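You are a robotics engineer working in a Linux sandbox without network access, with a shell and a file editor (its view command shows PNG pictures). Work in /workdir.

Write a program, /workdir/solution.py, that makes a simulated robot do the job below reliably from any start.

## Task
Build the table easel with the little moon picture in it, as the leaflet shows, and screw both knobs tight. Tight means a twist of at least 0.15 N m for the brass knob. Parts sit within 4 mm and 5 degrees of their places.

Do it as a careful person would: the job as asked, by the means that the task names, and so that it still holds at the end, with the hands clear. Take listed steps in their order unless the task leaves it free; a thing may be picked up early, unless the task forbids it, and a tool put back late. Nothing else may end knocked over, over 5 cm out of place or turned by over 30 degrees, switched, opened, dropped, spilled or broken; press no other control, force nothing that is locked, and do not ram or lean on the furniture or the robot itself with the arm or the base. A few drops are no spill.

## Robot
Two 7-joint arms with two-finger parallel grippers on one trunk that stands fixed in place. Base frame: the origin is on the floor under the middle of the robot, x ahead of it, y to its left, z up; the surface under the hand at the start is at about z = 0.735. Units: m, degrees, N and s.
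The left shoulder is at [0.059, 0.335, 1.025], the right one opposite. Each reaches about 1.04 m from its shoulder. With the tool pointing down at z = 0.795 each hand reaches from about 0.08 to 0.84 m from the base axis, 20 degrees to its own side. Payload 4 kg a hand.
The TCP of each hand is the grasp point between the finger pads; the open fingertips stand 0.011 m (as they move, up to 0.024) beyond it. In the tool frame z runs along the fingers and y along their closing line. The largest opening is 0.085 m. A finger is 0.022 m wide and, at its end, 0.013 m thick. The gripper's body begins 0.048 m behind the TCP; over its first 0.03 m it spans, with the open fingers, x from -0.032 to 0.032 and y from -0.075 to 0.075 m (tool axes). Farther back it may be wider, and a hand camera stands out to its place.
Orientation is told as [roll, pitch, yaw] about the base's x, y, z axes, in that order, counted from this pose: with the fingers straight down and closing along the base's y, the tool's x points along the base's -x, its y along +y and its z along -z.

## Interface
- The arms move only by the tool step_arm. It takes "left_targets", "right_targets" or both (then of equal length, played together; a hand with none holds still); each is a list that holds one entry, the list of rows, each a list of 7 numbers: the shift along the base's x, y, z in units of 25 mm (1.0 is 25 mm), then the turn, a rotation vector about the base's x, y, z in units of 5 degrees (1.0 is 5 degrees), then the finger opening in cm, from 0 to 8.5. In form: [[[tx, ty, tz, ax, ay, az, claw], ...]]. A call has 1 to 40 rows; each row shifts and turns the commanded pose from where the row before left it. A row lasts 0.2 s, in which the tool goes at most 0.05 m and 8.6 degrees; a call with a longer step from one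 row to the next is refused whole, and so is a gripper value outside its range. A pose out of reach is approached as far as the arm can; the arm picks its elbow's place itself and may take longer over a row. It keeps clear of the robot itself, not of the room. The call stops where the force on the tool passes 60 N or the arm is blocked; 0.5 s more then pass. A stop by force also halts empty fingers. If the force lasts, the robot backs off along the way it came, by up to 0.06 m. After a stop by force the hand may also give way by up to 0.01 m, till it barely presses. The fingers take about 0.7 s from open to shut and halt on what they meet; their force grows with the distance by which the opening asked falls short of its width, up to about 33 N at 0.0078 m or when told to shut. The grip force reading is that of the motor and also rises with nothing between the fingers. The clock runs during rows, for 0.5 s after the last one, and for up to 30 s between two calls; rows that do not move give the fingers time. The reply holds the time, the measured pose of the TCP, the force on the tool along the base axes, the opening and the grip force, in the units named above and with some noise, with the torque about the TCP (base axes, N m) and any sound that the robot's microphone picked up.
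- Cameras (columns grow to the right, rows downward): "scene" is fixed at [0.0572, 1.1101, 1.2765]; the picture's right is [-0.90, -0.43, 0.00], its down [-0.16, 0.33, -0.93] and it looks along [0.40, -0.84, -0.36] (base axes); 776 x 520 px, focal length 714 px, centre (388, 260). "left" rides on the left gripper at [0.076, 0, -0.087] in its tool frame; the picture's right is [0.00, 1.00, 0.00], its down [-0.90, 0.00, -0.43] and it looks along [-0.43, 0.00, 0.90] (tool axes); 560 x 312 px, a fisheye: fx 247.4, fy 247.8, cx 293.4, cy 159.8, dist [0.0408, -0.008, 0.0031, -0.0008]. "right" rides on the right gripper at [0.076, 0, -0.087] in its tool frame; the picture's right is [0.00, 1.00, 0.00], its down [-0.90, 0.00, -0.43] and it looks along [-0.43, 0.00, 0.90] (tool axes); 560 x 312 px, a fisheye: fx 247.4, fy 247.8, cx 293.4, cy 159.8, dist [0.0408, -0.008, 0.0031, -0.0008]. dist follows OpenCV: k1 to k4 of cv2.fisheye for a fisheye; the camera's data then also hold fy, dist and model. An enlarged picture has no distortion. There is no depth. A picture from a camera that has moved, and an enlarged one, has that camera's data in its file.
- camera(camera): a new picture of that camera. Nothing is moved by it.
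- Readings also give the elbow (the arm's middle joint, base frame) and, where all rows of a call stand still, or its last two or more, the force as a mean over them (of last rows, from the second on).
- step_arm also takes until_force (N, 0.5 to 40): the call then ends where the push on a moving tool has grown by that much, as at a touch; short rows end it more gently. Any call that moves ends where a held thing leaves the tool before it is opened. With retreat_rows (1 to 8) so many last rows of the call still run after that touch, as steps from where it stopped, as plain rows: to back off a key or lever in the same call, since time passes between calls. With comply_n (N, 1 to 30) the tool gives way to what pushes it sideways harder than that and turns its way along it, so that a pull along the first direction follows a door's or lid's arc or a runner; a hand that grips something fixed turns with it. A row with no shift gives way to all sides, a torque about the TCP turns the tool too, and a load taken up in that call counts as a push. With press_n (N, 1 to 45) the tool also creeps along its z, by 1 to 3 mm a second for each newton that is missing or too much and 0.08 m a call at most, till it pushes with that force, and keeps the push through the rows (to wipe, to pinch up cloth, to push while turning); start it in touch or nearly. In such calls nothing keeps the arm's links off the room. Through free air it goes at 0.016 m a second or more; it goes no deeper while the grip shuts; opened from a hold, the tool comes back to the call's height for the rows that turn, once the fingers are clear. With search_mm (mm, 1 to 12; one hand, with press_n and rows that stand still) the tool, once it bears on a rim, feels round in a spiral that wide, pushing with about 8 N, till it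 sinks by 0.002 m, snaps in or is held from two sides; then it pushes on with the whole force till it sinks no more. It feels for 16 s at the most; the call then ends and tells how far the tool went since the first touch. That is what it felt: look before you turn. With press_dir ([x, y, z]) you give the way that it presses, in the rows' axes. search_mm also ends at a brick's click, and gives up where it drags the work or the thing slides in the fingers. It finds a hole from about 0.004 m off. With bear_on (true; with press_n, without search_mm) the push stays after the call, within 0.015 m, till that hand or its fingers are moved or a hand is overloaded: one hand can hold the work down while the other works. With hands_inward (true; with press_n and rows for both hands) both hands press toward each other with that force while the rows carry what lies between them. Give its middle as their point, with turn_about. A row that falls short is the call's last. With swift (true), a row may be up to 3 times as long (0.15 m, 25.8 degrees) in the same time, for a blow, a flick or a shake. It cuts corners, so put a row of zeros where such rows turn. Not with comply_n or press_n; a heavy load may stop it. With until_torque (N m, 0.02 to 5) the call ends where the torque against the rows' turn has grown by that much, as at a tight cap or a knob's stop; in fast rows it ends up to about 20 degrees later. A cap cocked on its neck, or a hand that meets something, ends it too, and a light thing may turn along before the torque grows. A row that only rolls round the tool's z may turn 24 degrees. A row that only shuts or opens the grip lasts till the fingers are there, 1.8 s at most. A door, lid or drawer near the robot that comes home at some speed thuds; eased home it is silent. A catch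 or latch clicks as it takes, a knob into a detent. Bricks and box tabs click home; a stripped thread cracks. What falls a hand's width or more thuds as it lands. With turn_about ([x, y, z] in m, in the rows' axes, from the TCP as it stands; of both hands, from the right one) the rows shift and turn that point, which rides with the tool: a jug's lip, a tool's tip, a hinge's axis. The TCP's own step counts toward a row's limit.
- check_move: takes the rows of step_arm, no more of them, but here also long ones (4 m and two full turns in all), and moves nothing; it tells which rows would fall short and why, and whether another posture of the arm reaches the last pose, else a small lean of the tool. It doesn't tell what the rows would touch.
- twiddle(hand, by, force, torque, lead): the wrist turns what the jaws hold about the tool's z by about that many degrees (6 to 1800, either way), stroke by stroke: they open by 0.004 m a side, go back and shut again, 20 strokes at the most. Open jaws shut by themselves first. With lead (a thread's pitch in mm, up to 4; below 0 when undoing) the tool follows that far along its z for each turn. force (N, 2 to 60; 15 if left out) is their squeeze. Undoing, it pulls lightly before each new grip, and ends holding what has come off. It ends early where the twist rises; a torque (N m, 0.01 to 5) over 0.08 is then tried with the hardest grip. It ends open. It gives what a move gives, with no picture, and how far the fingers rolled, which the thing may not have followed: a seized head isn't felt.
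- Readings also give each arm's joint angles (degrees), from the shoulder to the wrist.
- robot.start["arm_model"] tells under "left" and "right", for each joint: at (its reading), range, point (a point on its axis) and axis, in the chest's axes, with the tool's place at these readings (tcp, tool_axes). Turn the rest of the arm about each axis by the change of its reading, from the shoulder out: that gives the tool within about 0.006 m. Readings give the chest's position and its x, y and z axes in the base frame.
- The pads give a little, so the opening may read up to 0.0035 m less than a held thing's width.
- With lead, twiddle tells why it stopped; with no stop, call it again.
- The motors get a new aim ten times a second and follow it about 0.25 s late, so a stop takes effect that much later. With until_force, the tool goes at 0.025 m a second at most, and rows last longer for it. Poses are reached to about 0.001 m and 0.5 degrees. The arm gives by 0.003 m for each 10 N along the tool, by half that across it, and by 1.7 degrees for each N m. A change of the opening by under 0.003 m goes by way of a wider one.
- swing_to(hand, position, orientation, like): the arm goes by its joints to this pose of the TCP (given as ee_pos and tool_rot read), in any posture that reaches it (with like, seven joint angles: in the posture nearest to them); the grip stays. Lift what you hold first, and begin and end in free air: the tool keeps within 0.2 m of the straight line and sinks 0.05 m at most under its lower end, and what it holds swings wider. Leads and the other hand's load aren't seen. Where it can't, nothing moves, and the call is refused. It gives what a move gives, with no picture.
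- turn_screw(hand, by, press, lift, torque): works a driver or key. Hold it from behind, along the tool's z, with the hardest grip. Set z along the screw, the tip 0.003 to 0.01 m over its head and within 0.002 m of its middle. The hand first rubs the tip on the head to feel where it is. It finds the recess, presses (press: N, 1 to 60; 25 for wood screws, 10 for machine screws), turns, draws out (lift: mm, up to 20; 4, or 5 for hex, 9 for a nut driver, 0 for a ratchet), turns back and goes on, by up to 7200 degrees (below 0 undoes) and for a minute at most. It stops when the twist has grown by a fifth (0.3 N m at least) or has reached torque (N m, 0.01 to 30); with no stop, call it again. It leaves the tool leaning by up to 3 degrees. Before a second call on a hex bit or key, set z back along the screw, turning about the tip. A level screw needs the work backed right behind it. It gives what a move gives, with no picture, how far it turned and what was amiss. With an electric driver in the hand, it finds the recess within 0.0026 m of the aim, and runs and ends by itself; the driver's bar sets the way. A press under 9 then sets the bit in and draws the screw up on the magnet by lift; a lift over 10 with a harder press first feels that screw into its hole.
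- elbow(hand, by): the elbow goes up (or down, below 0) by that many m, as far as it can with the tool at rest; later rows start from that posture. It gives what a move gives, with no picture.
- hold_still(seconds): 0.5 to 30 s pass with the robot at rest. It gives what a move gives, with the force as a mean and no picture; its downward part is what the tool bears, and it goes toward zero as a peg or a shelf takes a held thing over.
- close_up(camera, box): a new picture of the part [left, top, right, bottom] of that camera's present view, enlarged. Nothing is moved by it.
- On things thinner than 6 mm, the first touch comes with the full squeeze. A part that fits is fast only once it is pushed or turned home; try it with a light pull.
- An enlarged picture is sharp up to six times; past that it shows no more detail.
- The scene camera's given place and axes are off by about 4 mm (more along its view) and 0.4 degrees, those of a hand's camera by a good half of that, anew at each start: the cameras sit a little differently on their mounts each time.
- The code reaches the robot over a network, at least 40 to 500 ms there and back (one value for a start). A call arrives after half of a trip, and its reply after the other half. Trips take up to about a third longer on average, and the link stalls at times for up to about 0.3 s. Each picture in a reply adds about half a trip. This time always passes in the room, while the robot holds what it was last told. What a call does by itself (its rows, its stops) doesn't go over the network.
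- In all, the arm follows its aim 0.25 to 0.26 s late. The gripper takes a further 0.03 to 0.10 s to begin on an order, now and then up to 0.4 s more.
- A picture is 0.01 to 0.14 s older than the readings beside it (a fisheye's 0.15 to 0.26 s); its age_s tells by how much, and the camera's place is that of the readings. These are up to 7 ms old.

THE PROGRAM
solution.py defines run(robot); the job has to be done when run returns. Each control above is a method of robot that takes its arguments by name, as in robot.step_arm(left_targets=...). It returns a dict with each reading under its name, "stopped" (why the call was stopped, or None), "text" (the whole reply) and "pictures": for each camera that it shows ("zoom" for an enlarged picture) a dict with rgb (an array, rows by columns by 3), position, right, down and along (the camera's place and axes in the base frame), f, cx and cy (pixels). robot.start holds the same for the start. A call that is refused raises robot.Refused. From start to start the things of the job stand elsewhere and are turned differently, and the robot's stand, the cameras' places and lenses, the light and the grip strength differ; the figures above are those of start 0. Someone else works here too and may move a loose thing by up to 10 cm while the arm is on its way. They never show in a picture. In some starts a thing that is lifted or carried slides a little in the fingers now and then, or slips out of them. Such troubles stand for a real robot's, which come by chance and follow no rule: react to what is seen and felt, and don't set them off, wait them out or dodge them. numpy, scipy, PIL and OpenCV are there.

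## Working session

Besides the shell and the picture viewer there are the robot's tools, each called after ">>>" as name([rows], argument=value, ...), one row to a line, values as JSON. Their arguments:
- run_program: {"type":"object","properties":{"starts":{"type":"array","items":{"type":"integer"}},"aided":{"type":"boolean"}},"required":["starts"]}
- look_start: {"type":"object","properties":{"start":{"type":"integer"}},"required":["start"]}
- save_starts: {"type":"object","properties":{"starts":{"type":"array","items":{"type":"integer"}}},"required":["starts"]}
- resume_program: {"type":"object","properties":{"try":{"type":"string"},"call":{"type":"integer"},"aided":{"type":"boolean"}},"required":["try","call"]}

Start 0 reads:
clock: 0.0
left_ee_pos: [0.4694, 0.2736, 1.0595]
left_tool_rot: [0.0, 0.0, 0.0]
left_ft_force: [0.0, -0.3, -0.7]
left_wrist_torque: [-0.01, -0.01, -0.01]
left_gripper_width: 0.0852
left_grip_force: 0.0
left_joint angles: [-7.4, 15.8, -20.2, 86.5, 5.5, 78.7, 166.8]
left_elbow: [0.1721, 0.3467, 1.4291]
right_ee_pos: [0.5328, -0.1074, 1.0036]
right_tool_rot: [0.0, 0.0, 0.0]
right_ft_force: [0.0, -0.4, -0.4]
right_wrist_torque: [-0.01, -0.01, 0.01]
right_gripper_width: 0.0852
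right_grip_force: 0.1
right_joint angles: [7.4, 34.8, -32.7, 71.5, 18.3, 78.8, 141.2]
right_elbow: [0.2977, -0.3066, 1.3713]
chest position: [0.0, 0.0, 1.025]
chest axes: [[1.0, 0.0, 0.0], [0.0, 1.0, 0.0], [0.0, 0.0, 1.0]]
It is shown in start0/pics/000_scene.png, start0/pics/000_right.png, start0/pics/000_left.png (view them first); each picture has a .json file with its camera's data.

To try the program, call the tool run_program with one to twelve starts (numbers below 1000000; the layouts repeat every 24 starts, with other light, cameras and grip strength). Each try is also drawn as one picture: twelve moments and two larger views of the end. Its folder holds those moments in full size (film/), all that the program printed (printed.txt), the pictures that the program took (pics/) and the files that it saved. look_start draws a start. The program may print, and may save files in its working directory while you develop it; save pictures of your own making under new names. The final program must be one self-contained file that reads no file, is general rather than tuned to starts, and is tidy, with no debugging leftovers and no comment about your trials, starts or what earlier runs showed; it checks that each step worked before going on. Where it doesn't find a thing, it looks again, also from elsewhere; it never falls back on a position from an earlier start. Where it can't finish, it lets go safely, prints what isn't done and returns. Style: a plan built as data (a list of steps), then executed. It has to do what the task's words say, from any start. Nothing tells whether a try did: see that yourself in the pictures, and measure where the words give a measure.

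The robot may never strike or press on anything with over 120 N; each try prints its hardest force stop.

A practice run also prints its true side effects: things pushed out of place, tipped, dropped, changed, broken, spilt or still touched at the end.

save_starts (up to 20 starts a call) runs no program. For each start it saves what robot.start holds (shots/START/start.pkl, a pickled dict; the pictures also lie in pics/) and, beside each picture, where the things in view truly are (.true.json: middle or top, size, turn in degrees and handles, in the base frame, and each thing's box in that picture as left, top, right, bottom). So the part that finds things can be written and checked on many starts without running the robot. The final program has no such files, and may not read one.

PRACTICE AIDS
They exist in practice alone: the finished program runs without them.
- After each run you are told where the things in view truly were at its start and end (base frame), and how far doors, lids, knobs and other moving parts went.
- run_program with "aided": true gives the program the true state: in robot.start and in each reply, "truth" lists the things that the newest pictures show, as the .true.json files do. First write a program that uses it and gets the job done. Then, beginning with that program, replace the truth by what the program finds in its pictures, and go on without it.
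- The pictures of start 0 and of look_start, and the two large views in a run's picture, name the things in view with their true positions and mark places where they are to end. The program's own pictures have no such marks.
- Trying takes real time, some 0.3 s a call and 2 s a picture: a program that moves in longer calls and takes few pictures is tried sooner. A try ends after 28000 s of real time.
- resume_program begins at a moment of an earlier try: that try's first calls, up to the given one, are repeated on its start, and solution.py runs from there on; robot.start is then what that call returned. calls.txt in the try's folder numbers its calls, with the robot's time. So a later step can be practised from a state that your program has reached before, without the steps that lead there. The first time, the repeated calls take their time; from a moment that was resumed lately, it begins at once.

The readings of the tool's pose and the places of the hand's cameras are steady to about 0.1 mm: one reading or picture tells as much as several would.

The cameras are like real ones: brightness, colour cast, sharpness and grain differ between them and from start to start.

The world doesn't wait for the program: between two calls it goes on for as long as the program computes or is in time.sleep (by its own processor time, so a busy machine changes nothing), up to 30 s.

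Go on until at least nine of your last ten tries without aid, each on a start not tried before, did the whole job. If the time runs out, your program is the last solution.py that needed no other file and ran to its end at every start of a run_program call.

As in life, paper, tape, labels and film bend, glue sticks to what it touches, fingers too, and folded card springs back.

```bash
cd /workdir; ls -laR . | head -50; for f in start0/pics/*.json; do echo $f; cat $f; echo; done; nproc; free -g; python3 -c "import cv2, scipy, numpy; print(cv2.__version__, scipy.__version__, numpy.__version__)"; pip list 2>/dev/null
```

```text
.:
total 16
drwxr-xr-x  4 agent agent 4096 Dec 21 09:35 .
drwxr-xr-x 22 root  root  4096 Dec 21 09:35 ..
drwxr-xr-x  2 agent agent 4096 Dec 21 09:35 pics
drwxr-xr-x  3 agent agent 4096 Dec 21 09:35 start0

./pics:
total 8
drwxr-xr-x 2 agent agent 4096 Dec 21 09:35 .
drwxr-xr-x 4 agent agent 4096 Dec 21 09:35 ..

./start0:
total 12
drwxr-xr-x 3 agent agent 4096 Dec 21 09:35 .
drwxr-xr-x 4 agent agent 4096 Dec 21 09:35 ..
drwxr-xr-x 2 agent agent 4096 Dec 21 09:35 pics

./start0/pics:
total 1100
drwxr-xr-x 2 agent agent   4096 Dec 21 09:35 .
drwxr-xr-x 3 agent agent   4096 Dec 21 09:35 ..
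-rw-r--r-- 1 agent agent    273 Jan  1  1970 000_left.json
-rw-r--r-- 1 agent agent 268415 Jan  1  1970 000_left.png
-rw-r--r-- 1 agent agent    270 Jan  1  1970 000_right.json
-rw-r--r-- 1 agent agent 244857 Jan  1  1970 000_right.png
-rw-r--r-- 1 agent agent    197 Jan  1  1970 000_scene.json
-rw-r--r-- 1 agent agent 586742 Jan  1  1970 000_scene.png
start0/pics/000_left.json
{"position": [0.3934, 0.2734, 1.1474], "right": [0.0003, 1.0, -0.0004], "down": [0.9026, -0.0001, 0.4306], "along": [0.4306, -0.0004, -0.9026], "f": 247.4, "cx": 293.4, "cy": 159.8, "fy": 247.8, "dist": [0.0408, -0.008, 0.0031, -0.0008], "model": "fisheye", "age_s": 0.246}
start0/pics/000_right.json
{"position": [0.4568, -0.1071, 1.0902], "right": [0.0007, 1.0, 0.0], "down": [0.9025, -0.0006, 0.4306], "along": [0.4306, -0.0002, -0.9025], "f": 247.4, "cx": 293.4, "cy": 159.8, "fy": 247.8, "dist": [0.0408, -0.008, 0.0031, -0.0008], "model": "fisheye", "age_s": 0.188}
start0/pics/000_scene.json
{"position": [0.0572, 1.1101, 1.2765], "right": [-0.9017, -0.4323, 0.0], "down": [-0.156, 0.3253, -0.9327], "along": [0.4032, -0.841, -0.3607], "f": 714.3, "cx": 388.0, "cy": 260.0, "age_s": 0.015}
2
               total        used        free      shared  buff/cache   available
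Mem:               3           0           3           0           0           3
Swap:              0           0           0
4.12.0 1.16.1 2.3.5
```

View /workdir/start0/pics/000_scene.png

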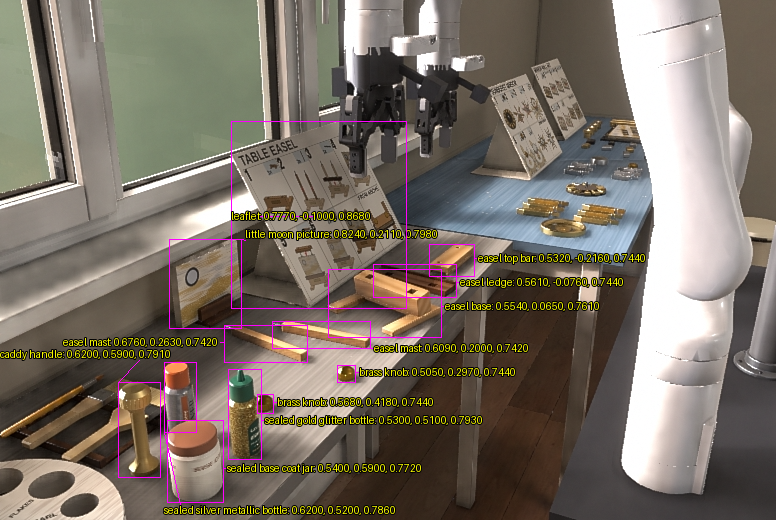

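View /workdir/start0/pics/000_right.png

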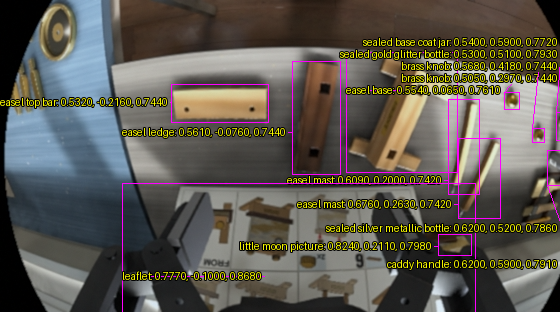

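View /workdir/start0/pics/000_left.png

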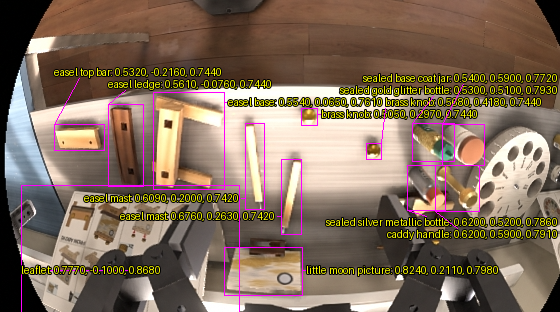

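>>> save_starts(starts=[0,1,2,3,4,5,6,7,8,9,10,11,12,13,14,15,16,17,18,19])

```text
shots/0: start.pkl, pics/000_scene.true.json, pics/000_right.true.json, pics/000_left.true.json
shots/1: start.pkl, pics/000_scene.true.json, pics/000_right.true.json, pics/000_left.true.json
shots/2: start.pkl, pics/000_scene.true.json, pics/000_right.true.json, pics/000_left.true.json
shots/3: start.pkl, pics/000_scene.true.json, pics/000_right.true.json, pics/000_left.true.json
shots/4: start.pkl, pics/000_scene.true.json, pics/000_right.true.json, pics/000_left.true.json
shots/5: start.pkl, pics/000_scene.true.json, pics/000_right.true.json, pics/000_left.true.json
shots/6: start.pkl, pics/000_scene.true.json, pics/000_right.true.json, pics/000_left.true.json
shots/7: start.pkl, pics/000_scene.true.json, pics/000_right.true.json, pics/000_left.true.json
shots/8: start.pkl, pics/000_scene.true.json, pics/000_right.true.json, pics/000_left.true.json
shots/9: start.pkl, pics/000_scene.true.json, pics/000_right.true.json, pics/000_left.true.json
shots/10: start.pkl, pics/000_scene.true.json, pics/000_right.true.json, pics/000_left.true.json
shots/11: start.pkl, pics/000_scene.true.json, pics/000_right.true.json, pics/000_left.true.json
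shots/12: start.pkl, pics/000_scene.true.json, pics/000_right.true.json, pics/000_left.true.json
shots/13: start.pkl, pics/000_scene.true.json, pics/000_right.true.json, pics/000_left.true.json
shots/14: start.pkl, pics/000_scene.true.json, pics/000_right.true.json, pics/000_left.true.json
shots/15: start.pkl, pics/000_scene.true.json, pics/000_right.true.json, pics/000_left.true.json
shots/16: start.pkl, pics/000_scene.true.json, pics/000_right.true.json, pics/000_left.true.json
shots/17: start.pkl, pics/000_scene.true.json, pics/000_right.true.json, pics/000_left.true.json
shots/18: start.pkl, pics/000_scene.true.json, pics/000_right.true.json, pics/000_left.true.json
shots/19: start.pkl, pics/000_scene.true.json, pics/000_right.true.json, pics/000_left.true.json
```

```bash
cd /workdir; cat > solution.py <<'EOF'
import numpy as np
from PIL import Image
def run(robot):
    print(robot.start.keys())
    print(robot.start['text'])
    print(robot.start['arm_model'])
    print([m for m in dir(robot) if not m.startswith('_')])
    r = robot.close_up(camera='scene', box=[225,115,415,315])
    print(r['text'])
    print({k:(v if k!='rgb' else v.shape) for k,v in r['pictures']['zoom'].items()})
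    r = robot.close_up(camera='scene', box=[320,230,490,350])
    r = robot.close_up(camera='scene', box=[160,230,380,400])
    r = robot.close_up(camera='right', box=[160,40,440,190])
    print({k:(v if k!='rgb' else v.shape) for k,v in r['pictures']['zoom'].items()})
    r = robot.close_up(camera='left', box=[220,100,400,300])
EOF
```

```text
(no output)
```

>>> run_program(starts=[0], aided=true)

```text
start 0: the program ran to its end; ended at 2 s after 5 calls; force stops 0; side effects: none; picture: runs/002_start0/film.png
truly, at the start (base frame, m): easel base middle [0.554, 0.065, 0.761], turned -17.0 degrees; easel mast middle [0.609, 0.2, 0.742], turned -87.0 degrees; easel mast middle [0.676, 0.263, 0.742], turned -100.0 degrees; easel ledge middle [0.561, -0.076, 0.744], turned -7.0 degrees; easel top bar middle [0.532, -0.216, 0.744], turned -92.0 degrees; little moon picture middle [0.824, 0.211, 0.798], turned -93.0 degrees; brass knob middle [0.505, 0.297, 0.744], turned -135.0 degrees; brass knob middle [0.568, 0.418, 0.744], turned 105.0 degrees; leaflet middle [0.777, -0.1, 0.868], turned -90.0 degrees; sealed gold glitter bottle middle [0.53, 0.51, 0.793], turned -90.0 degrees; sealed silver metallic bottle middle [0.62, 0.52, 0.786], turned -90.0 degrees; sealed base coat jar middle [0.54, 0.59, 0.772], turned -90.0 degrees; caddy handle middle [0.62, 0.59, 0.791], turned 90.0 degrees
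truly, at the end (base frame, m): easel base middle [0.554, 0.065, 0.761], turned -17.0 degrees; easel mast middle [0.609, 0.2, 0.742], turned -87.0 degrees; easel mast middle [0.676, 0.263, 0.742], turned -100.0 degrees; easel ledge middle [0.561, -0.076, 0.744], turned -7.0 degrees; easel top bar middle [0.532, -0.216, 0.744], turned -92.0 degrees; little moon picture middle [0.824, 0.211, 0.798], turned -93.0 degrees; brass knob middle [0.505, 0.297, 0.744], turned -135.0 degrees; brass knob middle [0.568, 0.418, 0.744], turned 105.0 degrees; leaflet middle [0.777, -0.1, 0.868], turned -90.0 degrees; sealed gold glitter bottle middle [0.53, 0.51, 0.793], turned -90.0 degrees; sealed silver metallic bottle middle [0.62, 0.52, 0.786], turned -90.0 degrees; sealed base coat jar middle [0.54, 0.59, 0.772], turned -90.0 degrees; caddy handle middle [0.62, 0.59, 0.791], turned 90.0 degrees
elbow: [0.1721, 0.3467, 1.4291]
right_ee_pos: [0.5328, -0.1074, 1.0036]
right_tool_rot: [0.0, 0.0, 0.0]
right_ft_force: [0.0, -0.4, -0.4]
right_wrist_torque: [-0.01, -0.01, 0.01]
right_gripper_width: 0.0852
right_grip_force: 0.1
right_joint angles: [7.4, 34.8, -32.7, 71.5, 18.3, 78.8, 141.2]
right_elbow: [0.2977, -0.3066, 1.3713]
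chest position: [0.0, 0.0, 1.025]
chest axes: [[1.0, 0.0, 0.0], [0.0, 1.0, 0.0], [0.0, 0.0, 1.0]]
{'left': {'at': [-7.41, 15.8, -20.18, 86.5, 5.5, 78.67, 166.84], 'range': [[-175.0, 175.0], [-126.0, 126.0], [-175.0, 175.0], [2.0, 145.0], [-175.0, 175.0], [-117.0, 117.0], [-175.0, 175.0]], 'point': [[0.06, 0.33, -0.1284], [0.0593, 0.3353, 0.0], [0.1153, 0.349, 0.2024], [0.1708, 0.3502, 0.4055], [0.3685, 0.2975, 0.3651], [0.4696, 0.2737, 0.3443], [0.4695, 0.2736, 0.1769]], 'axis': [[0.0, 0.0, -1.0], [-0.129, 0.9916, 0.0], [0.27, 0.0351, 0.9622], [0.2081, 0.9736, -0.0939], [0.9548, -0.223, -0.1964], [0.2275, 0.9738, 0.0], [0.0, 0.0, -1.0]], 'slides': [False, False, False, False, False, False, False], 'tcp': [0.4695, 0.2736, 0.0348], 'tool_axes': [[-1.0, -0.0002, 0.0], [-0.0002, 1.0, 0.0], [0.0, 0.0, -1.0]]}, 'right': {'at': [7.35, 34.78, -32.67, 71.48, 18.29, 78.78, 141.19], 'range': [[-175.0, 175.0], [-126.0, 126.0], [-175.0, 175.0], [2.0, 145.0], [-175.0, 175.0], [-117.0, 117.0], [-175.0, 175.0]], 'point': [[0.06, -0.33, -0.1284], [0.0607, -0.3353, 0.0], [0.1805, -0.3263, 0.1728], [0.2961, -0.306, 0.3476], [0.4519, -0.1729, 0.309], [0.5327, -0.1076, 0.2884], [0.5327, -0.1075, 0.121]], 'axis': [[0.0, 0.0, 1.0], [-0.128, 0.9918, 0.0], [-0.5657, -0.073, -0.8214], [-0.5475, 0.7781, 0.308], [-0.7644, -0.6148, 0.1944], [-0.6267, 0.7793, 0.0001], [-0.0002, -0.0002, 1.0]], 'slides': [False, False, False, False, False, False, False], 'tcp': [0.5327, -0.1074, -0.0211], 'tool_axes': [[-1.0, 0.0001, -0.0002], [0.0001, 1.0, 0.0002], [0.0002, 0.0002, -1.0]]}}
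['Refused', 'start']
2.60 times; it has an f, cx and cy of its own
{'position': array([0.0572, 1.1101, 1.2765]), 'right': array([-0.9017, -0.4323,  0.    ]), 'down': array([-0.156 ,  0.3253, -0.9327]), 'along': array([ 0.4032, -0.841 , -0.3607]), 'f': 1857.3, 'cx': 564.8, 'cy': 377.0, 'age_s': 0.014, 'rgb': (520, 776, 3)}
{'position': array([ 0.4568, -0.1071,  1.0902]), 'right': array([7.e-04, 1.e+00, 0.e+00]), 'down': array([ 9.025e-01, -6.000e-04,  4.306e-01]), 'along': array([ 4.306e-01, -2.000e-04, -9.025e-01]), 'f': 411.3, 'cx': 263.4, 'cy': 372.5, 'age_s': 0.17, 'rgb': (560, 560, 3)}
```

```bash
cd /workdir; ls -R runs/002_start0; cat runs/002_start0/calls.txt; head -30 runs/002_start0/printed.txt; cat shots/0/pics/000_scene.true.json | python3 -m json.tool --compact; python3 -c "
import pickle
d=pickle.load(open('shots/0/start.pkl','rb'))
print(d.keys())
"
```

```text
runs/002_start0:
calls.txt
film
film.png
pics
printed.txt
solution.py

runs/002_start0/film:
00_0s.png
01_0s.png
02_0s.png
03_0s.png
04_0s.png
05_0s.png
06_2s.png
07_2s.png
08_2s.png
09_2s.png
10_2s.png
11_2s.png

runs/002_start0/pics:
000_left.json
000_left.png
000_right.json
000_right.png
000_scene.json
000_scene.png
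001_zoom.json
001_zoom.png
002_zoom.json
002_zoom.png
003_zoom.json
003_zoom.png
004_zoom.json
004_zoom.png
005_zoom.json
005_zoom.png
1 0.2 s close_up
2 0.7 s close_up
3 1.1 s close_up
4 1.6 s close_up
5 2.1 s close_up
dict_keys(['stopped', 'text', 'clock', 'left_ee_pos', 'left_tool_rot', 'left_ft_force', 'left_wrist_torque', 'left_gripper_width', 'left_grip_force', 'left_joint angles', 'left_elbow', 'right_ee_pos', 'right_tool_rot', 'right_ft_force', 'right_wrist_torque', 'right_gripper_width', 'right_grip_force', 'right_joint angles', 'right_elbow', 'chest position', 'chest axes', 'truth', 'pictures', 'arm_model'])
clock: 0.0
left_ee_pos: [0.4694, 0.2736, 1.0595]
left_tool_rot: [0.0, 0.0, 0.0]
left_ft_force: [0.0, -0.3, -0.7]
left_wrist_torque: [-0.01, -0.01, -0.01]
left_gripper_width: 0.0852
left_grip_force: 0.0
left_joint angles: [-7.4, 15.8, -20.2, 86.5, 5.5, 78.7, 166.8]
left_elbow: [0.1721, 0.3467, 1.4291]
right_ee_pos: [0.5328, -0.1074, 1.0036]
right_tool_rot: [0.0, 0.0, 0.0]
right_ft_force: [0.0, -0.4, -0.4]
right_wrist_torque: [-0.01, -0.01, 0.01]
right_gripper_width: 0.0852
right_grip_force: 0.1
right_joint angles: [7.4, 34.8, -32.7, 71.5, 18.3, 78.8, 141.2]
right_elbow: [0.2977, -0.3066, 1.3713]
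chest position: [0.0, 0.0, 1.025]
chest axes: [[1.0, 0.0, 0.0], [0.0, 1.0, 0.0], [0.0, 0.0, 1.0]]
{'left': {'at': [-7.41, 15.8, -20.18, 86.5, 5.5, 78.67, 166.84], 'range': [[-175.0, 175.0], [-126.0, 126.0], [-175.0, 175.0], [2.0, 145.0], [-175.0, 175.0], [-117.0, 117.0], [-175.0, 175.0]], 'point': [[0.06, 0.33, -0.1284], [0.0593, 0.3353, 0.0], [0.1153, 0.349, 0.2024], [0.1708, 0.3502, 0.4055], [0.3685, 0.2975, 0.3651], [0.4696, 0.2737, 0.3443], [0.4695, 0.2736, 0.1769]], 'axis': [[0.0, 0.0, -1.0], [-0.129, 0.9916, 0.0], [0.27, 0.0351, 0.9622], [0.2081, 0.9736, -0.0939], [0.9548, -0.223, -0.1964], [0.2275, 0.9738, 0.0], [0.0, 0.0, -1.0]], 'slides': [False, False, False, False, False, False, False], 'tcp': [0.4695, 0.2736, 0.0348], 'tool_axes': [[-1.0, -0.0002, 0.0], [-0.0002, 1.0, 0.0], [0.0, 0.0, -1.0]]}, 'right': {'at': [7.35, 34.78, -32.67, 71.48, 18.29, 78.78, 141.19], 'range': [[-175.0, 175.0], [-126.0, 126.0], [-175.0, 175.0], [2.0, 145.0], [-175.0, 175.0], [-117.0, 117.0], [-175.0, 175.0]], 'point': [[0.06, -0.33, -0.1284], [0.0607, -0.3353, 0.0], [0.1805, -0.3263, 0.1728], [0.2961, -0.306, 0.3476], [0.4519, -0.1729, 0.309], [0.5327, -0.1076, 0.2884], [0.5327, -0.1075, 0.121]], 'axis': [[0.0, 0.0, 1.0], [-0.128, 0.9918, 0.0], [-0.5657, -0.073, -0.8214], [-0.5475, 0.7781, 0.308], [-0.7644, -0.6148, 0.1944], [-0.6267, 0.7793, 0.0001], [-0.0002, -0.0002, 1.0]], 'slides': [False, False, False, False, False, False, False], 'tcp': [0.5327, -0.1074, -0.0211], 'tool_axes': [[-1.0, 0.0001, -0.0002], [0.0001, 1.0, 0.0002], [0.0002, 0.0002, -1.0]]}}
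['Refused', 'start']
2.60 times; it has an f, cx and cy of its own
{'position': array([0.0572, 1.1101, 1.2765]), 'right': array([-0.9017, -0.4323,  0.    ]), 'down': array([-0.156 ,  0.3253, -0.9327]), 'along': array([ 0.4032, -0.841 , -0.3607]), 'f': 1857.3, 'cx': 564.8, 'cy': 377.0, 'age_s': 0.014, 'rgb': (520, 776, 3)}
{'position': array([ 0.4568, -0.1071,  1.0902]), 'right': array([7.e-04, 1.e+00, 0.e+00]), 'down': array([ 9.025e-01, -6.000e-04,  4.306e-01]), 'along': array([ 4.306e-01, -2.000e-04, -9.025e-01]), 'f': 411.3, 'cx': 263.4, 'cy': 372.5, 'age_s': 0.17, 'rgb': (560, 560, 3)}
{"time_s":0.0,"things":[{"name":"easel base","centre":[0.554,0.065,0.761],"size":[0.158,0.13,0.052],"yaw":-17.0,"tilt":0,"foot_top_z":[0.735,0.787],"box":[328,269,441,337]},{"name":"easel mast","centre":[0.609,0.2,0.742],"size":[0.014,0.014,0.18],"yaw":-87.0,"tilt":90,"foot_top_z":[0.735,0.749],"box":[272,321,370,348]},{"name":"easel mast","centre":[0.676,0.263,0.742],"size":[0.014,0.014,0.18],"yaw":-100.0,"tilt":90,"foot_top_z":[0.735,0.749],"box":[224,325,307,362]},{"name":"easel ledge","centre":[0.561,-0.076,0.744],"size":[0.17,0.043,0.018],"yaw":-7.0,"tilt":0,"foot_top_z":[0.735,0.753],"box":[373,264,456,297]},{"name":"easel top bar","centre":[0.532,-0.216,0.744],"size":[0.14,0.043,0.018],"yaw":-92.0,"tilt":0,"foot_top_z":[0.735,0.753],"box":[429,244,474,276]},{"name":"little moon picture","centre":[0.824,0.211,0.798],"size":[0.15,0.015,0.11],"yaw":-93.0,"tilt":0,"foot_top_z":[0.743,0.853],"box":[169,239,241,328]},{"name":"brass knob","centre":[0.505,0.297,0.744],"size":[0.026,0.026,0.018],"yaw":-135.0,"tilt":0,"foot_top_z":[0.735,0.753],"box":[337,365,355,382]},{"name":"brass knob","centre":[0.568,0.418,0.744],"size":[0.026,0.026,0.018],"yaw":105.0,"tilt":0,"foot_top_z":[0.735,0.753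],"box":[257,394,273,413]},{"name":"leaflet","centre":[0.777,-0.1,0.868],"size":[0.42,0.193,0.265],"yaw":-90.0,"tilt":0,"foot_top_z":[0.735,1.0],"box":[231,121,406,308]},{"name":"sealed gold glitter bottle","centre":[0.53,0.51,0.793],"size":[0.035,0.035,0.116],"yaw":-90.0,"tilt":0,"foot_top_z":[0.735,0.851],"box":[228,369,261,459]},{"name":"sealed silver metallic bottle","centre":[0.62,0.52,0.786],"size":[0.035,0.035,0.102],"yaw":-90.0,"tilt":0,"foot_top_z":[0.735,0.837],"box":[164,362,196,432]},{"name":"sealed base coat jar","centre":[0.54,0.59,0.772],"size":[0.056,0.056,0.074],"yaw":-90.0,"tilt":0,"foot_top_z":[0.735,0.809],"box":[167,420,223,502]},{"name":"caddy handle","centre":[0.62,0.59,0.791],"size":[0.036,0.036,0.112],"yaw":90.0,"tilt":0,"foot_top_z":[0.735,0.847],"box":[118,382,160,477]}]}
dict_keys(['stopped', 'text', 'clock', 'left_ee_pos', 'left_tool_rot', 'left_ft_force', 'left_wrist_torque', 'left_gripper_width', 'left_grip_force', 'left_joint angles', 'left_elbow', 'right_ee_pos', 'right_tool_rot', 'right_ft_force', 'right_wrist_torque', 'right_gripper_width', 'right_grip_force', 'right_joint angles', 'right_elbow', 'chest position', 'chest axes', 'pictures', 'arm_model'])
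```

View /workdir/runs/002_start0/pics/001_zoom.png

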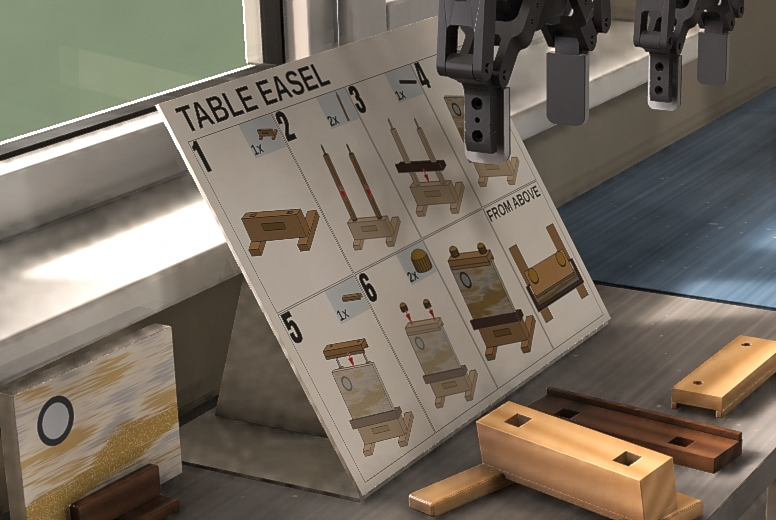

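View /workdir/runs/002_start0/pics/002_zoom.png

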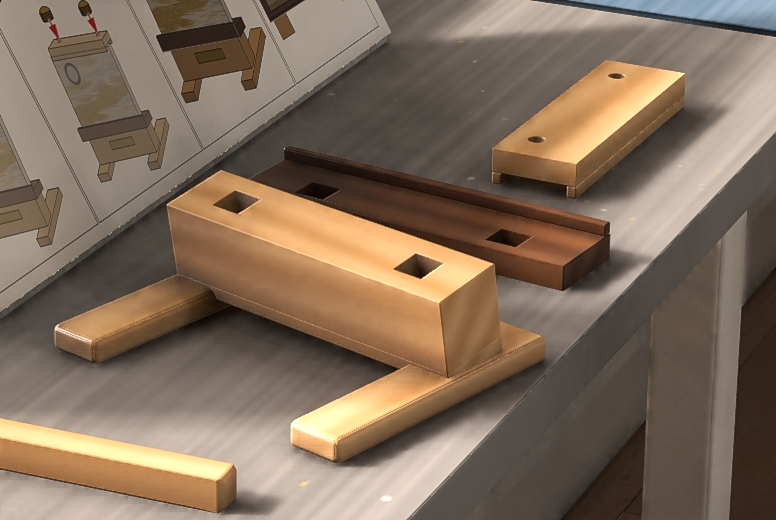

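View /workdir/runs/002_start0/pics/003_zoom.png

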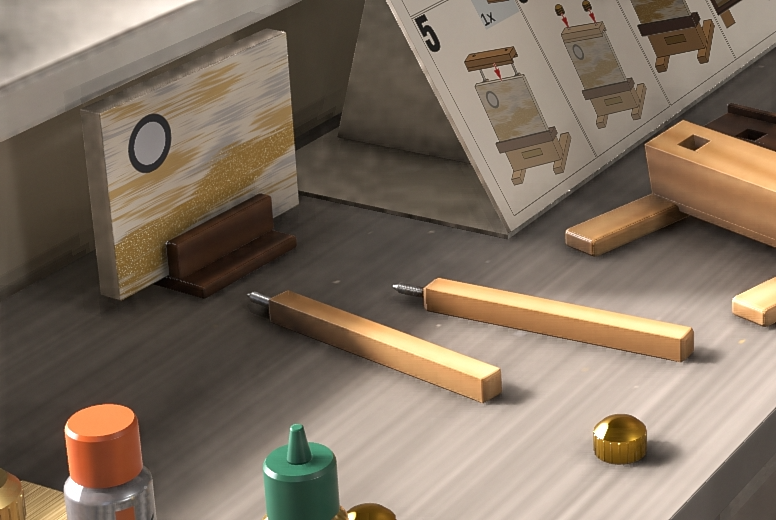

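View /workdir/runs/002_start0/pics/004_zoom.png

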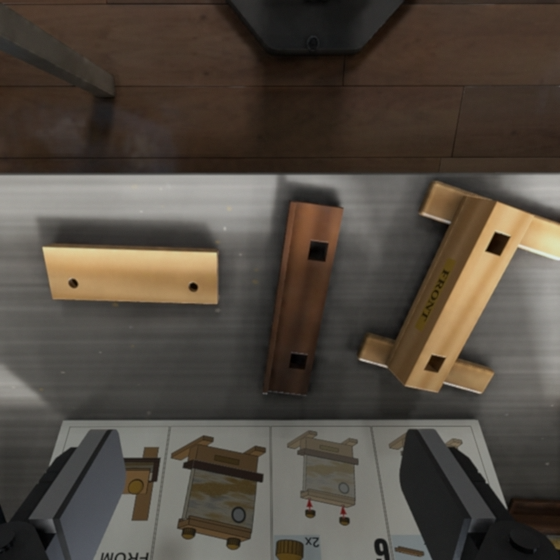

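View /workdir/runs/002_start0/film.png

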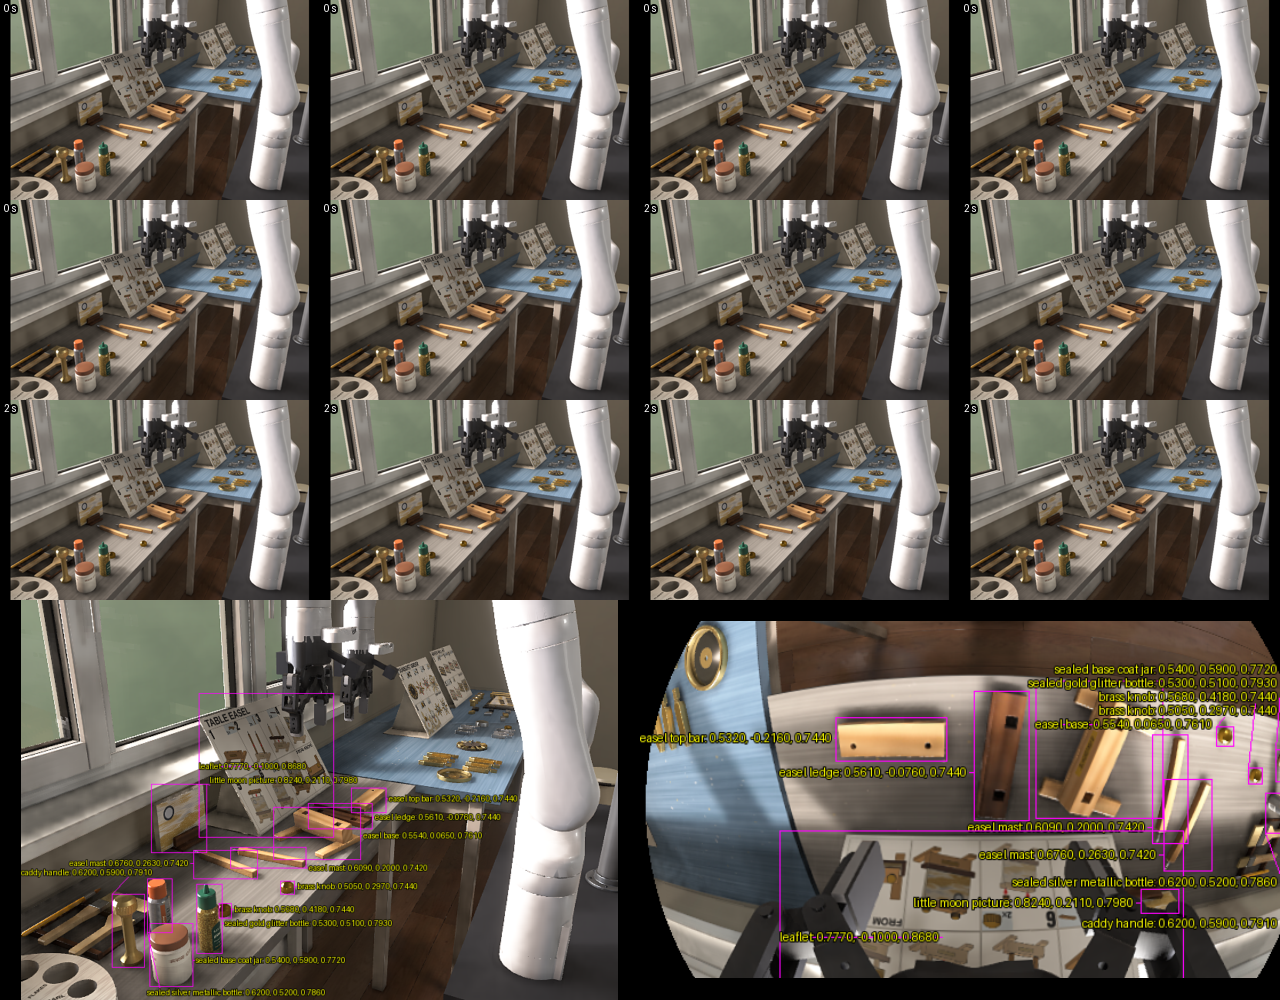

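```bash
cd /workdir; cat > /tmp/lay.py <<'EOF'
import json,glob,pickle
import numpy as np
for s in range(20):
    things={}
    for cam in ['scene','left','right']:
        for t in json.load(open(f'shots/{s}/pics/000_{cam}.true.json'))['things']:
            things[(t['name'],tuple(t['centre']))]=t
    d=pickle.load(open(f'shots/{s}/start.pkl','rb'))
    print(s,'L',d['left_ee_pos'],d['left_tool_rot'],'R',d['right_ee_pos'],d['right_tool_rot'],'chest',d['chest position'],'scene',d['pictures']['scene']['position'], d['pictures']['scene']['f'], d['pictures']['left']['f'])
    print('   '+'; '.join(f"{k[0].replace('easel ','').replace('sealed ','')[:8]} {t['centre'][0]:.3f},{t['centre'][1]:.3f},{t['centre'][2]:.3f} y{t['yaw']:.0f}"+(f" t{t['tilt']}" if t['tilt'] else '') for k,t in sorted(things.items()) if not k[0].startswith(('sealed s','sealed b','caddy'))))
EOF
python3 /tmp/lay.py
python3 -c "
from PIL import Image
W=Image.new('RGB',(4*388,5*260))
for s in range(20):
    W.paste(Image.open(f'/workdir/shots/{s}/pics/000_scene.png').resize((388,260)),((s%4)*388,(s//4)*260))
W.save('/tmp/m.png')"
```

```text
0 L [0.4694, 0.2736, 1.0595] [0.0, 0.0, 0.0] R [0.5328, -0.1074, 1.0036] [0.0, 0.0, 0.0] chest [0.0, 0.0, 1.025] scene [0.0572 1.1101 1.2765] 714.3 247.4
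   brass kn 0.505,0.297,0.744 y-135; brass kn 0.568,0.418,0.744 y105; base 0.554,0.065,0.761 y-17; ledge 0.561,-0.076,0.744 y-7; mast 0.609,0.200,0.742 y-87 t90; mast 0.676,0.263,0.742 y-100 t90; top bar 0.532,-0.216,0.744 y-92; leaflet 0.777,-0.100,0.868 y-90; little m 0.824,0.211,0.798 y-93; gold gli 0.530,0.510,0.793 y-90
1 L [0.5009, 0.2109, 1.0005] [0.0, 0.0, 0.0] R [0.5192, -0.1606, 1.0321] [0.0, 0.0, 0.0] chest [-0.0001, 0.0, 1.0248] scene [0.0435 0.7038 1.1569] 714.3 247.4
   brass kn 0.370,0.206,0.744 y175; brass kn 0.511,0.314,0.744 y115; brush re 0.595,0.461,0.743 y-90; base 0.403,-0.025,0.761 y71; ledge 0.424,-0.192,0.744 y-19; mast 0.443,0.101,0.742 y-92 t90; mast 0.471,0.151,0.742 y-92 t90; top bar 0.409,-0.340,0.744 y-32; leaflet 0.627,-0.200,0.868 y-90; little m 0.657,0.184,0.798 y-102; narrow c 0.615,0.451,0.751 y0 t90; picture  0.657,0.184,0.750 y-102; gold gli 0.380,0.410,0.793 y-90; wide chi 0.547,0.451,0.751 y0 t90
2 L [0.5391, 0.2815, 0.9999] [0.0, 0.0, 0.0] R [0.4321, -0.1575, 1.0934] [0.0, 0.0, 0.0] chest [0.0001, -0.0001, 1.0248] scene [ 0.3865 -0.7733  1.1529] 684.3 247.4
   brass kn 0.616,0.277,0.744 y-123; brass kn 0.645,0.351,0.744 y-135; base 0.658,0.024,0.761 y150; ledge 0.661,-0.121,0.744 y-3; mast 0.746,0.195,0.742 y-84 t90; mast 0.756,0.150,0.742 y-87 t90; top bar 0.680,-0.270,0.744 y157; little m 0.913,0.173,0.798 y-96; gold gli 0.630,0.460,0.793 y-90; wide chi 0.797,0.501,0.751 y0 t90
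3 L [0.4804, 0.2537, 1.0063] [0.0, 0.0, 0.0] R [0.4369, -0.1439, 1.0527] [0.1, -0.1, 0.0] chest [0.0001, 0.0001, 1.0248] scene [0.0761 0.6866 1.1457] 690.6 247.4
   brass kn 0.487,0.280,0.744 y75; brass kn 0.577,0.207,0.744 y-175; base 0.518,-0.025,0.761 y90; ledge 0.518,-0.234,0.744 y-9; mast 0.516,0.101,0.742 y-96 t90; mast 0.556,0.149,0.742 y-85 t90; top bar 0.505,-0.319,0.744 y170; leaflet 0.727,-0.200,0.868 y-90; little m 0.733,0.178,0.798 y-84; narrow c 0.715,0.451,0.751 y0 t90; picture  0.733,0.178,0.750 y-84; gold gli 0.480,0.410,0.793 y-90; wide chi 0.647,0.451,0.751 y0 t90
4 L [0.4471, 0.1069, 1.0884] [0.0, 0.0, 0.0] R [0.4935, -0.2279, 1.0311] [0.0, -0.1, 0.0] chest [-0.0, 0.0001, 1.0249] scene [-0.0982 -1.1227  1.2495] 714.3 247.4
   brass kn 0.643,0.191,0.744 y-143; brass kn 0.744,0.228,0.744 y-174; base 0.582,-0.068,0.761 y-1; ledge 0.559,-0.188,0.744 y-6; mast 0.580,0.089,0.742 y-93 t90; mast 0.591,0.037,0.742 y-82 t90; top bar 0.573,-0.422,0.744 y37; leaflet 0.777,-0.250,0.868 y-90; little m 0.758,0.088,0.798 y-102; gold gli 0.530,0.360,0.793 y-90
5 L [0.5684, 0.4209, 1.0106] [0.0, -0.1, 0.0] R [0.3726, -0.0501, 1.0704] [0.0, -0.1, 0.0] chest [0.0002, -0.0001, 1.0248] scene [0.0211 1.0595 1.3519] 714.3 247.4
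   brass kn 0.514,0.167,0.744 y64; brass kn 0.568,0.358,0.744 y80; brush re 0.795,0.611,0.743 y-90; base 0.625,0.119,0.761 y-94; ledge 0.582,-0.067,0.744 y-90; mast 0.641,0.301,0.742 y-96 t90; mast 0.662,0.245,0.742 y-85 t90; top bar 0.654,-0.141,0.744 y-99; little m 0.828,0.333,0.798 y-65; narrow c 0.815,0.601,0.751 y0 t90; picture  0.828,0.333,0.750 y-65; gold gli 0.580,0.560,0.793 y-90; wide chi 0.747,0.601,0.751 y0 t90
6 L [0.5031, 0.3434, 1.0005] [0.0, -0.1, 0.1] R [0.521, -0.154, 1.0071] [0.2, 0.0, 0.1] chest [0.0001, -0.0, 1.025] scene [0.1619 0.6948 1.1479] 714.3 247.4
   brass kn 0.727,0.384,0.744 y-94; brass kn 0.815,0.157,0.744 y129; base 0.667,0.030,0.761 y-91; ledge 0.668,-0.107,0.744 y-179; mast 0.666,0.168,0.742 y-78 t90; mast 0.694,0.252,0.742 y-72 t90; top bar 0.648,-0.215,0.744 y131; leaflet 0.877,-0.100,0.868 y-90; little m 0.869,0.269,0.798 y-64; gold gli 0.630,0.510,0.793 y-90; wide chi 0.797,0.551,0.751 y0 t90
7 L [0.5007, 0.2108, 1.0068] [0.0, 0.0, 0.0] R [0.4475, -0.106, 1.0396] [0.0, -0.1, 0.1] chest [-0.0001, 0.0001, 1.025] scene [-0.0788 -0.7028  1.0771] 714.3 247.4
   brass kn 0.502,0.321,0.744 y-169; brass kn 0.757,0.360,0.744 y17; base 0.548,0.005,0.761 y-92; ledge 0.566,-0.140,0.744 y8; mast 0.563,0.186,0.742 y-91 t90; mast 0.592,0.149,0.742 y-86 t90; top bar 0.587,-0.325,0.744 y135; leaflet 0.777,-0.150,0.868 y-90; little m 0.745,0.211,0.798 y-92; picture  0.745,0.211,0.750 y-92; gold gli 0.530,0.460,0.793 y-90; wide chi 0.697,0.501,0.751 y0 t90
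8 L [0.507, 0.1963, 1.0157] [-0.1, -0.1, 0.0] R [0.5214, -0.1531, 0.9947] [0.0, 0.0, 0.0] chest [0.0, -0.0, 1.0249] scene [ 0.2562 -0.818   1.2874] 635.1 247.4
   brass kn 0.463,0.310,0.744 y77; brass kn 0.672,0.106,0.744 y-19; base 0.513,-0.047,0.761 y-108; ledge 0.499,-0.354,0.744 y-14; mast 0.544,0.106,0.742 y-91 t90; mast 0.565,0.184,0.742 y-103 t90; top bar 0.516,-0.249,0.744 y-171; leaflet 0.729,-0.179,0.868 y-89; little m 0.727,0.222,0.798 y-118; narrow c 0.715,0.451,0.751 y0 t90; picture  0.727,0.222,0.750 y-118; gold gli 0.480,0.410,0.793 y-90; wide chi 0.647,0.451,0.751 y0 t90
9 L [0.4809, 0.2529, 1.0787] [0.0, -0.1, 0.1] R [0.4995, -0.2146, 1.0345] [0.0, -0.1, 0.0] chest [-0.0, 0.0001, 1.0249] scene [0.195  0.694  1.1011] 714.3 247.4
   brass kn 0.692,0.303,0.744 y-145; brass kn 0.746,0.260,0.744 y97; base 0.668,0.002,0.761 y110; ledge 0.676,-0.138,0.744 y4; mast 0.665,0.184,0.742 y-105 t90; mast 0.722,0.130,0.742 y-89 t90; top bar 0.671,-0.240,0.744 y11; leaflet 0.879,-0.138,0.868 y-91; little m 0.847,0.262,0.798 y-103; gold gli 0.630,0.460,0.793 y-90
10 L [0.4132, 0.2018, 1.0765] [0.1, -0.1, 0.0] R [0.5135, -0.1778, 0.9947] [0.0, 0.0, 0.0] chest [0.0001, -0.0001, 1.0247] scene [ 0.2651 -0.738   1.1478] 714.3 247.4
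   brass kn 0.534,0.240,0.744 y31; brass kn 0.623,0.246,0.744 y-2; base 0.574,0.015,0.761 y-101; ledge 0.579,-0.128,0.744 y4; mast 0.590,0.195,0.742 y-90 t90; mast 0.592,0.149,0.742 y-89 t90; top bar 0.561,-0.260,0.744 y6; leaflet 0.777,-0.156,0.868 y-90; little m 0.735,0.243,0.798 y-96; gold gli 0.530,0.460,0.793 y-90
11 L [0.4203, 0.1866, 1.0985] [0.0, 0.0, 0.0] R [0.4914, -0.2315, 0.9941] [0.0, 0.0, 0.1] chest [-0.0, -0.0, 1.0247] scene [-0.0335  0.6085  1.1447] 714.3 247.4
   brass kn 0.647,0.237,0.744 y35; brass kn 0.668,0.096,0.744 y-11; base 0.549,-0.004,0.761 y88; ledge 0.578,-0.129,0.744 y-4; mast 0.573,0.150,0.742 y-87 t90; mast 0.603,0.188,0.742 y-92 t90; top bar 0.517,-0.276,0.744 y-86; leaflet 0.777,-0.150,0.868 y-90; little m 0.748,0.280,0.798 y-69; gold gli 0.530,0.460,0.793 y-90
12 L [0.5174, 0.1664, 1.0395] [0.0, 0.0, 0.0] R [0.477, -0.2613, 1.0187] [0.0, -0.1, 0.0] chest [0.0001, -0.0, 1.0249] scene [ 0.0825 -0.6649  1.2072] 714.3 247.4
   brass kn 0.474,-0.009,0.744 y-117; brass kn 0.736,0.101,0.744 y-21; base 0.582,0.013,0.761 y-87; ledge 0.569,-0.151,0.744 y0; mast 0.567,0.131,0.742 y-83 t90; mast 0.624,0.177,0.742 y-91 t90; top bar 0.576,-0.263,0.744 y-172; leaflet 0.777,-0.150,0.868 y-90; little m 0.726,0.301,0.798 y-72; picture  0.726,0.301,0.750 y-72; round mi 0.370,-0.585,0.742 y90; gold gli 0.530,0.460,0.793 y-90
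13 L [0.4343, 0.1518, 1.0863] [0.0, 0.0, 0.0] R [0.481, -0.253, 1.0816] [0.0, -0.1, 0.0] chest [0.0002, -0.0, 1.0246] scene [0.1298 0.6365 1.058 ] 714.3 247.4
   brass kn 0.611,0.134,0.744 y-8; brass kn 0.642,0.188,0.744 y150; base 0.565,-0.099,0.761 y-93; ledge 0.508,-0.295,0.744 y-98; mast 0.580,0.056,0.742 y-91 t90; mast 0.590,0.095,0.742 y-90 t90; top bar 0.609,-0.374,0.744 y-79; leaflet 0.769,-0.193,0.868 y-90; little m 0.758,0.172,0.798 y-101; gold gli 0.530,0.360,0.793 y-90
14 L [0.4157, 0.1967, 1.0851] [0.0, 0.0, 0.0] R [0.5283, -0.1273, 0.9899] [0.0, 0.0, 0.0] chest [-0.0, -0.0, 1.025] scene [0.1933 0.7983 1.1072] 714.3 247.4
   brass kn 0.686,0.356,0.744 y179; brass kn 0.753,0.144,0.744 y178; base 0.618,0.087,0.761 y89; ledge 0.619,-0.053,0.744 y3; mast 0.619,0.253,0.742 y-93 t90; mast 0.688,0.213,0.742 y-89 t90; top bar 0.617,-0.242,0.744 y170; leaflet 0.827,-0.100,0.868 y-90; little m 0.763,0.324,0.798 y-96
15 L [0.4333, 0.1535, 1.0645] [0.0, 0.0, 0.0] R [0.5017, -0.2091, 1.0032] [0.0, 0.0, 0.0] chest [0.0002, 0.0002, 1.0249] scene [ 0.0865 -0.6869  1.1966] 714.3 247.4
   brass kn 0.576,0.241,0.744 y104; brass kn 0.810,0.146,0.744 y154; base 0.579,0.029,0.761 y-90; ledge 0.558,-0.132,0.744 y173; mast 0.561,0.193,0.742 y-92 t90; mast 0.590,0.147,0.742 y-92 t90; top bar 0.571,-0.327,0.744 y-110; leaflet 0.772,-0.163,0.868 y-88; little m 0.739,0.196,0.798 y-89; picture  0.739,0.196,0.750 y-89; gold gli 0.530,0.460,0.793 y-90
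16 L [0.5065, 0.1972, 1.0533] [0.0, 0.0, 0.1] R [0.5051, -0.2003, 1.0092] [0.0, 0.0, 0.0] chest [-0.0002, 0.0002, 1.0249] scene [ 0.2284 -0.7639  1.2281] 697.7 247.4
   brass kn 0.581,0.241,0.744 y42; brass kn 0.727,0.366,0.744 y75; base 0.556,-0.001,0.761 y-174; ledge 0.565,-0.173,0.744 y1; mast 0.561,0.194,0.742 y-87 t90; mast 0.577,0.105,0.742 y-95 t90; top bar 0.557,-0.287,0.744 y85; leaflet 0.777,-0.150,0.868 y-90; little m 0.768,0.163,0.798 y-98; picture  0.768,0.163,0.750 y-98; gold gli 0.530,0.460,0.793 y-90
17 L [0.433, 0.1542, 1.0513] [0.0, 0.0, 0.0] R [0.4907, -0.2337, 1.053] [0.0, -0.1, 0.0] chest [0.0002, 0.0, 1.0247] scene [-0.206  -0.9824  1.2642] 714.3 247.4
   brass kn 0.457,0.217,0.744 y110; brass kn 0.520,0.241,0.744 y132; base 0.458,-0.047,0.761 y-166; ledge 0.465,-0.188,0.744 y-3; mast 0.489,0.071,0.742 y-86 t90; mast 0.538,0.143,0.742 y-92 t90; top bar 0.457,-0.348,0.744 y0; leaflet 0.677,-0.200,0.868 y-90; little m 0.705,0.119,0.798 y-100; picture  0.705,0.119,0.750 y-100; gold gli 0.430,0.410,0.793 y-90; wide chi 0.597,0.451,0.751 y0 t90
18 L [0.4669, 0.2787, 1.0963] [0.0, 0.0, 0.0] R [0.4444, -0.1179, 1.0586] [0.0, 0.0, 0.0] chest [-0.0001, -0.0001, 1.0249] scene [-0.011  -0.9399  1.3226] 714.3 247.4
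   brass kn 0.613,0.321,0.744 y29; brass kn 0.627,0.388,0.744 y154; base 0.566,0.039,0.761 y4; ledge 0.579,-0.100,0.744 y-11; mast 0.592,0.259,0.742 y-83 t90; mast 0.627,0.165,0.742 y-100 t90; top bar 0.585,-0.241,0.744 y124; leaflet 0.779,-0.119,0.868 y-90; little m 0.764,0.286,0.798 y-108; gold gli 0.530,0.510,0.793 y-90
19 L [0.4999, 0.2132, 1.0391] [0.0, 0.0, 0.1] R [0.5019, -0.2087, 1.0198] [0.0, -0.1, 0.0] chest [-0.0001, 0.0, 1.0248] scene [0.0248 0.6417 1.0793] 714.3 247.4
   brass kn 0.631,0.248,0.744 y94; brass kn 0.633,0.192,0.744 y-117; base 0.612,-0.065,0.761 y-79; ledge 0.630,-0.192,0.744 y0; mast 0.614,0.140,0.742 y-91 t90; mast 0.627,0.078,0.742 y-71 t90; top bar 0.622,-0.318,0.744 y-42; leaflet 0.827,-0.200,0.868 y-90; little m 0.734,0.268,0.798 y-117; picture  0.734,0.268,0.750 y-117; gold gli 0.580,0.410,0.793 y-90; wide chi 0.747,0.451,0.751 y0 t90
```

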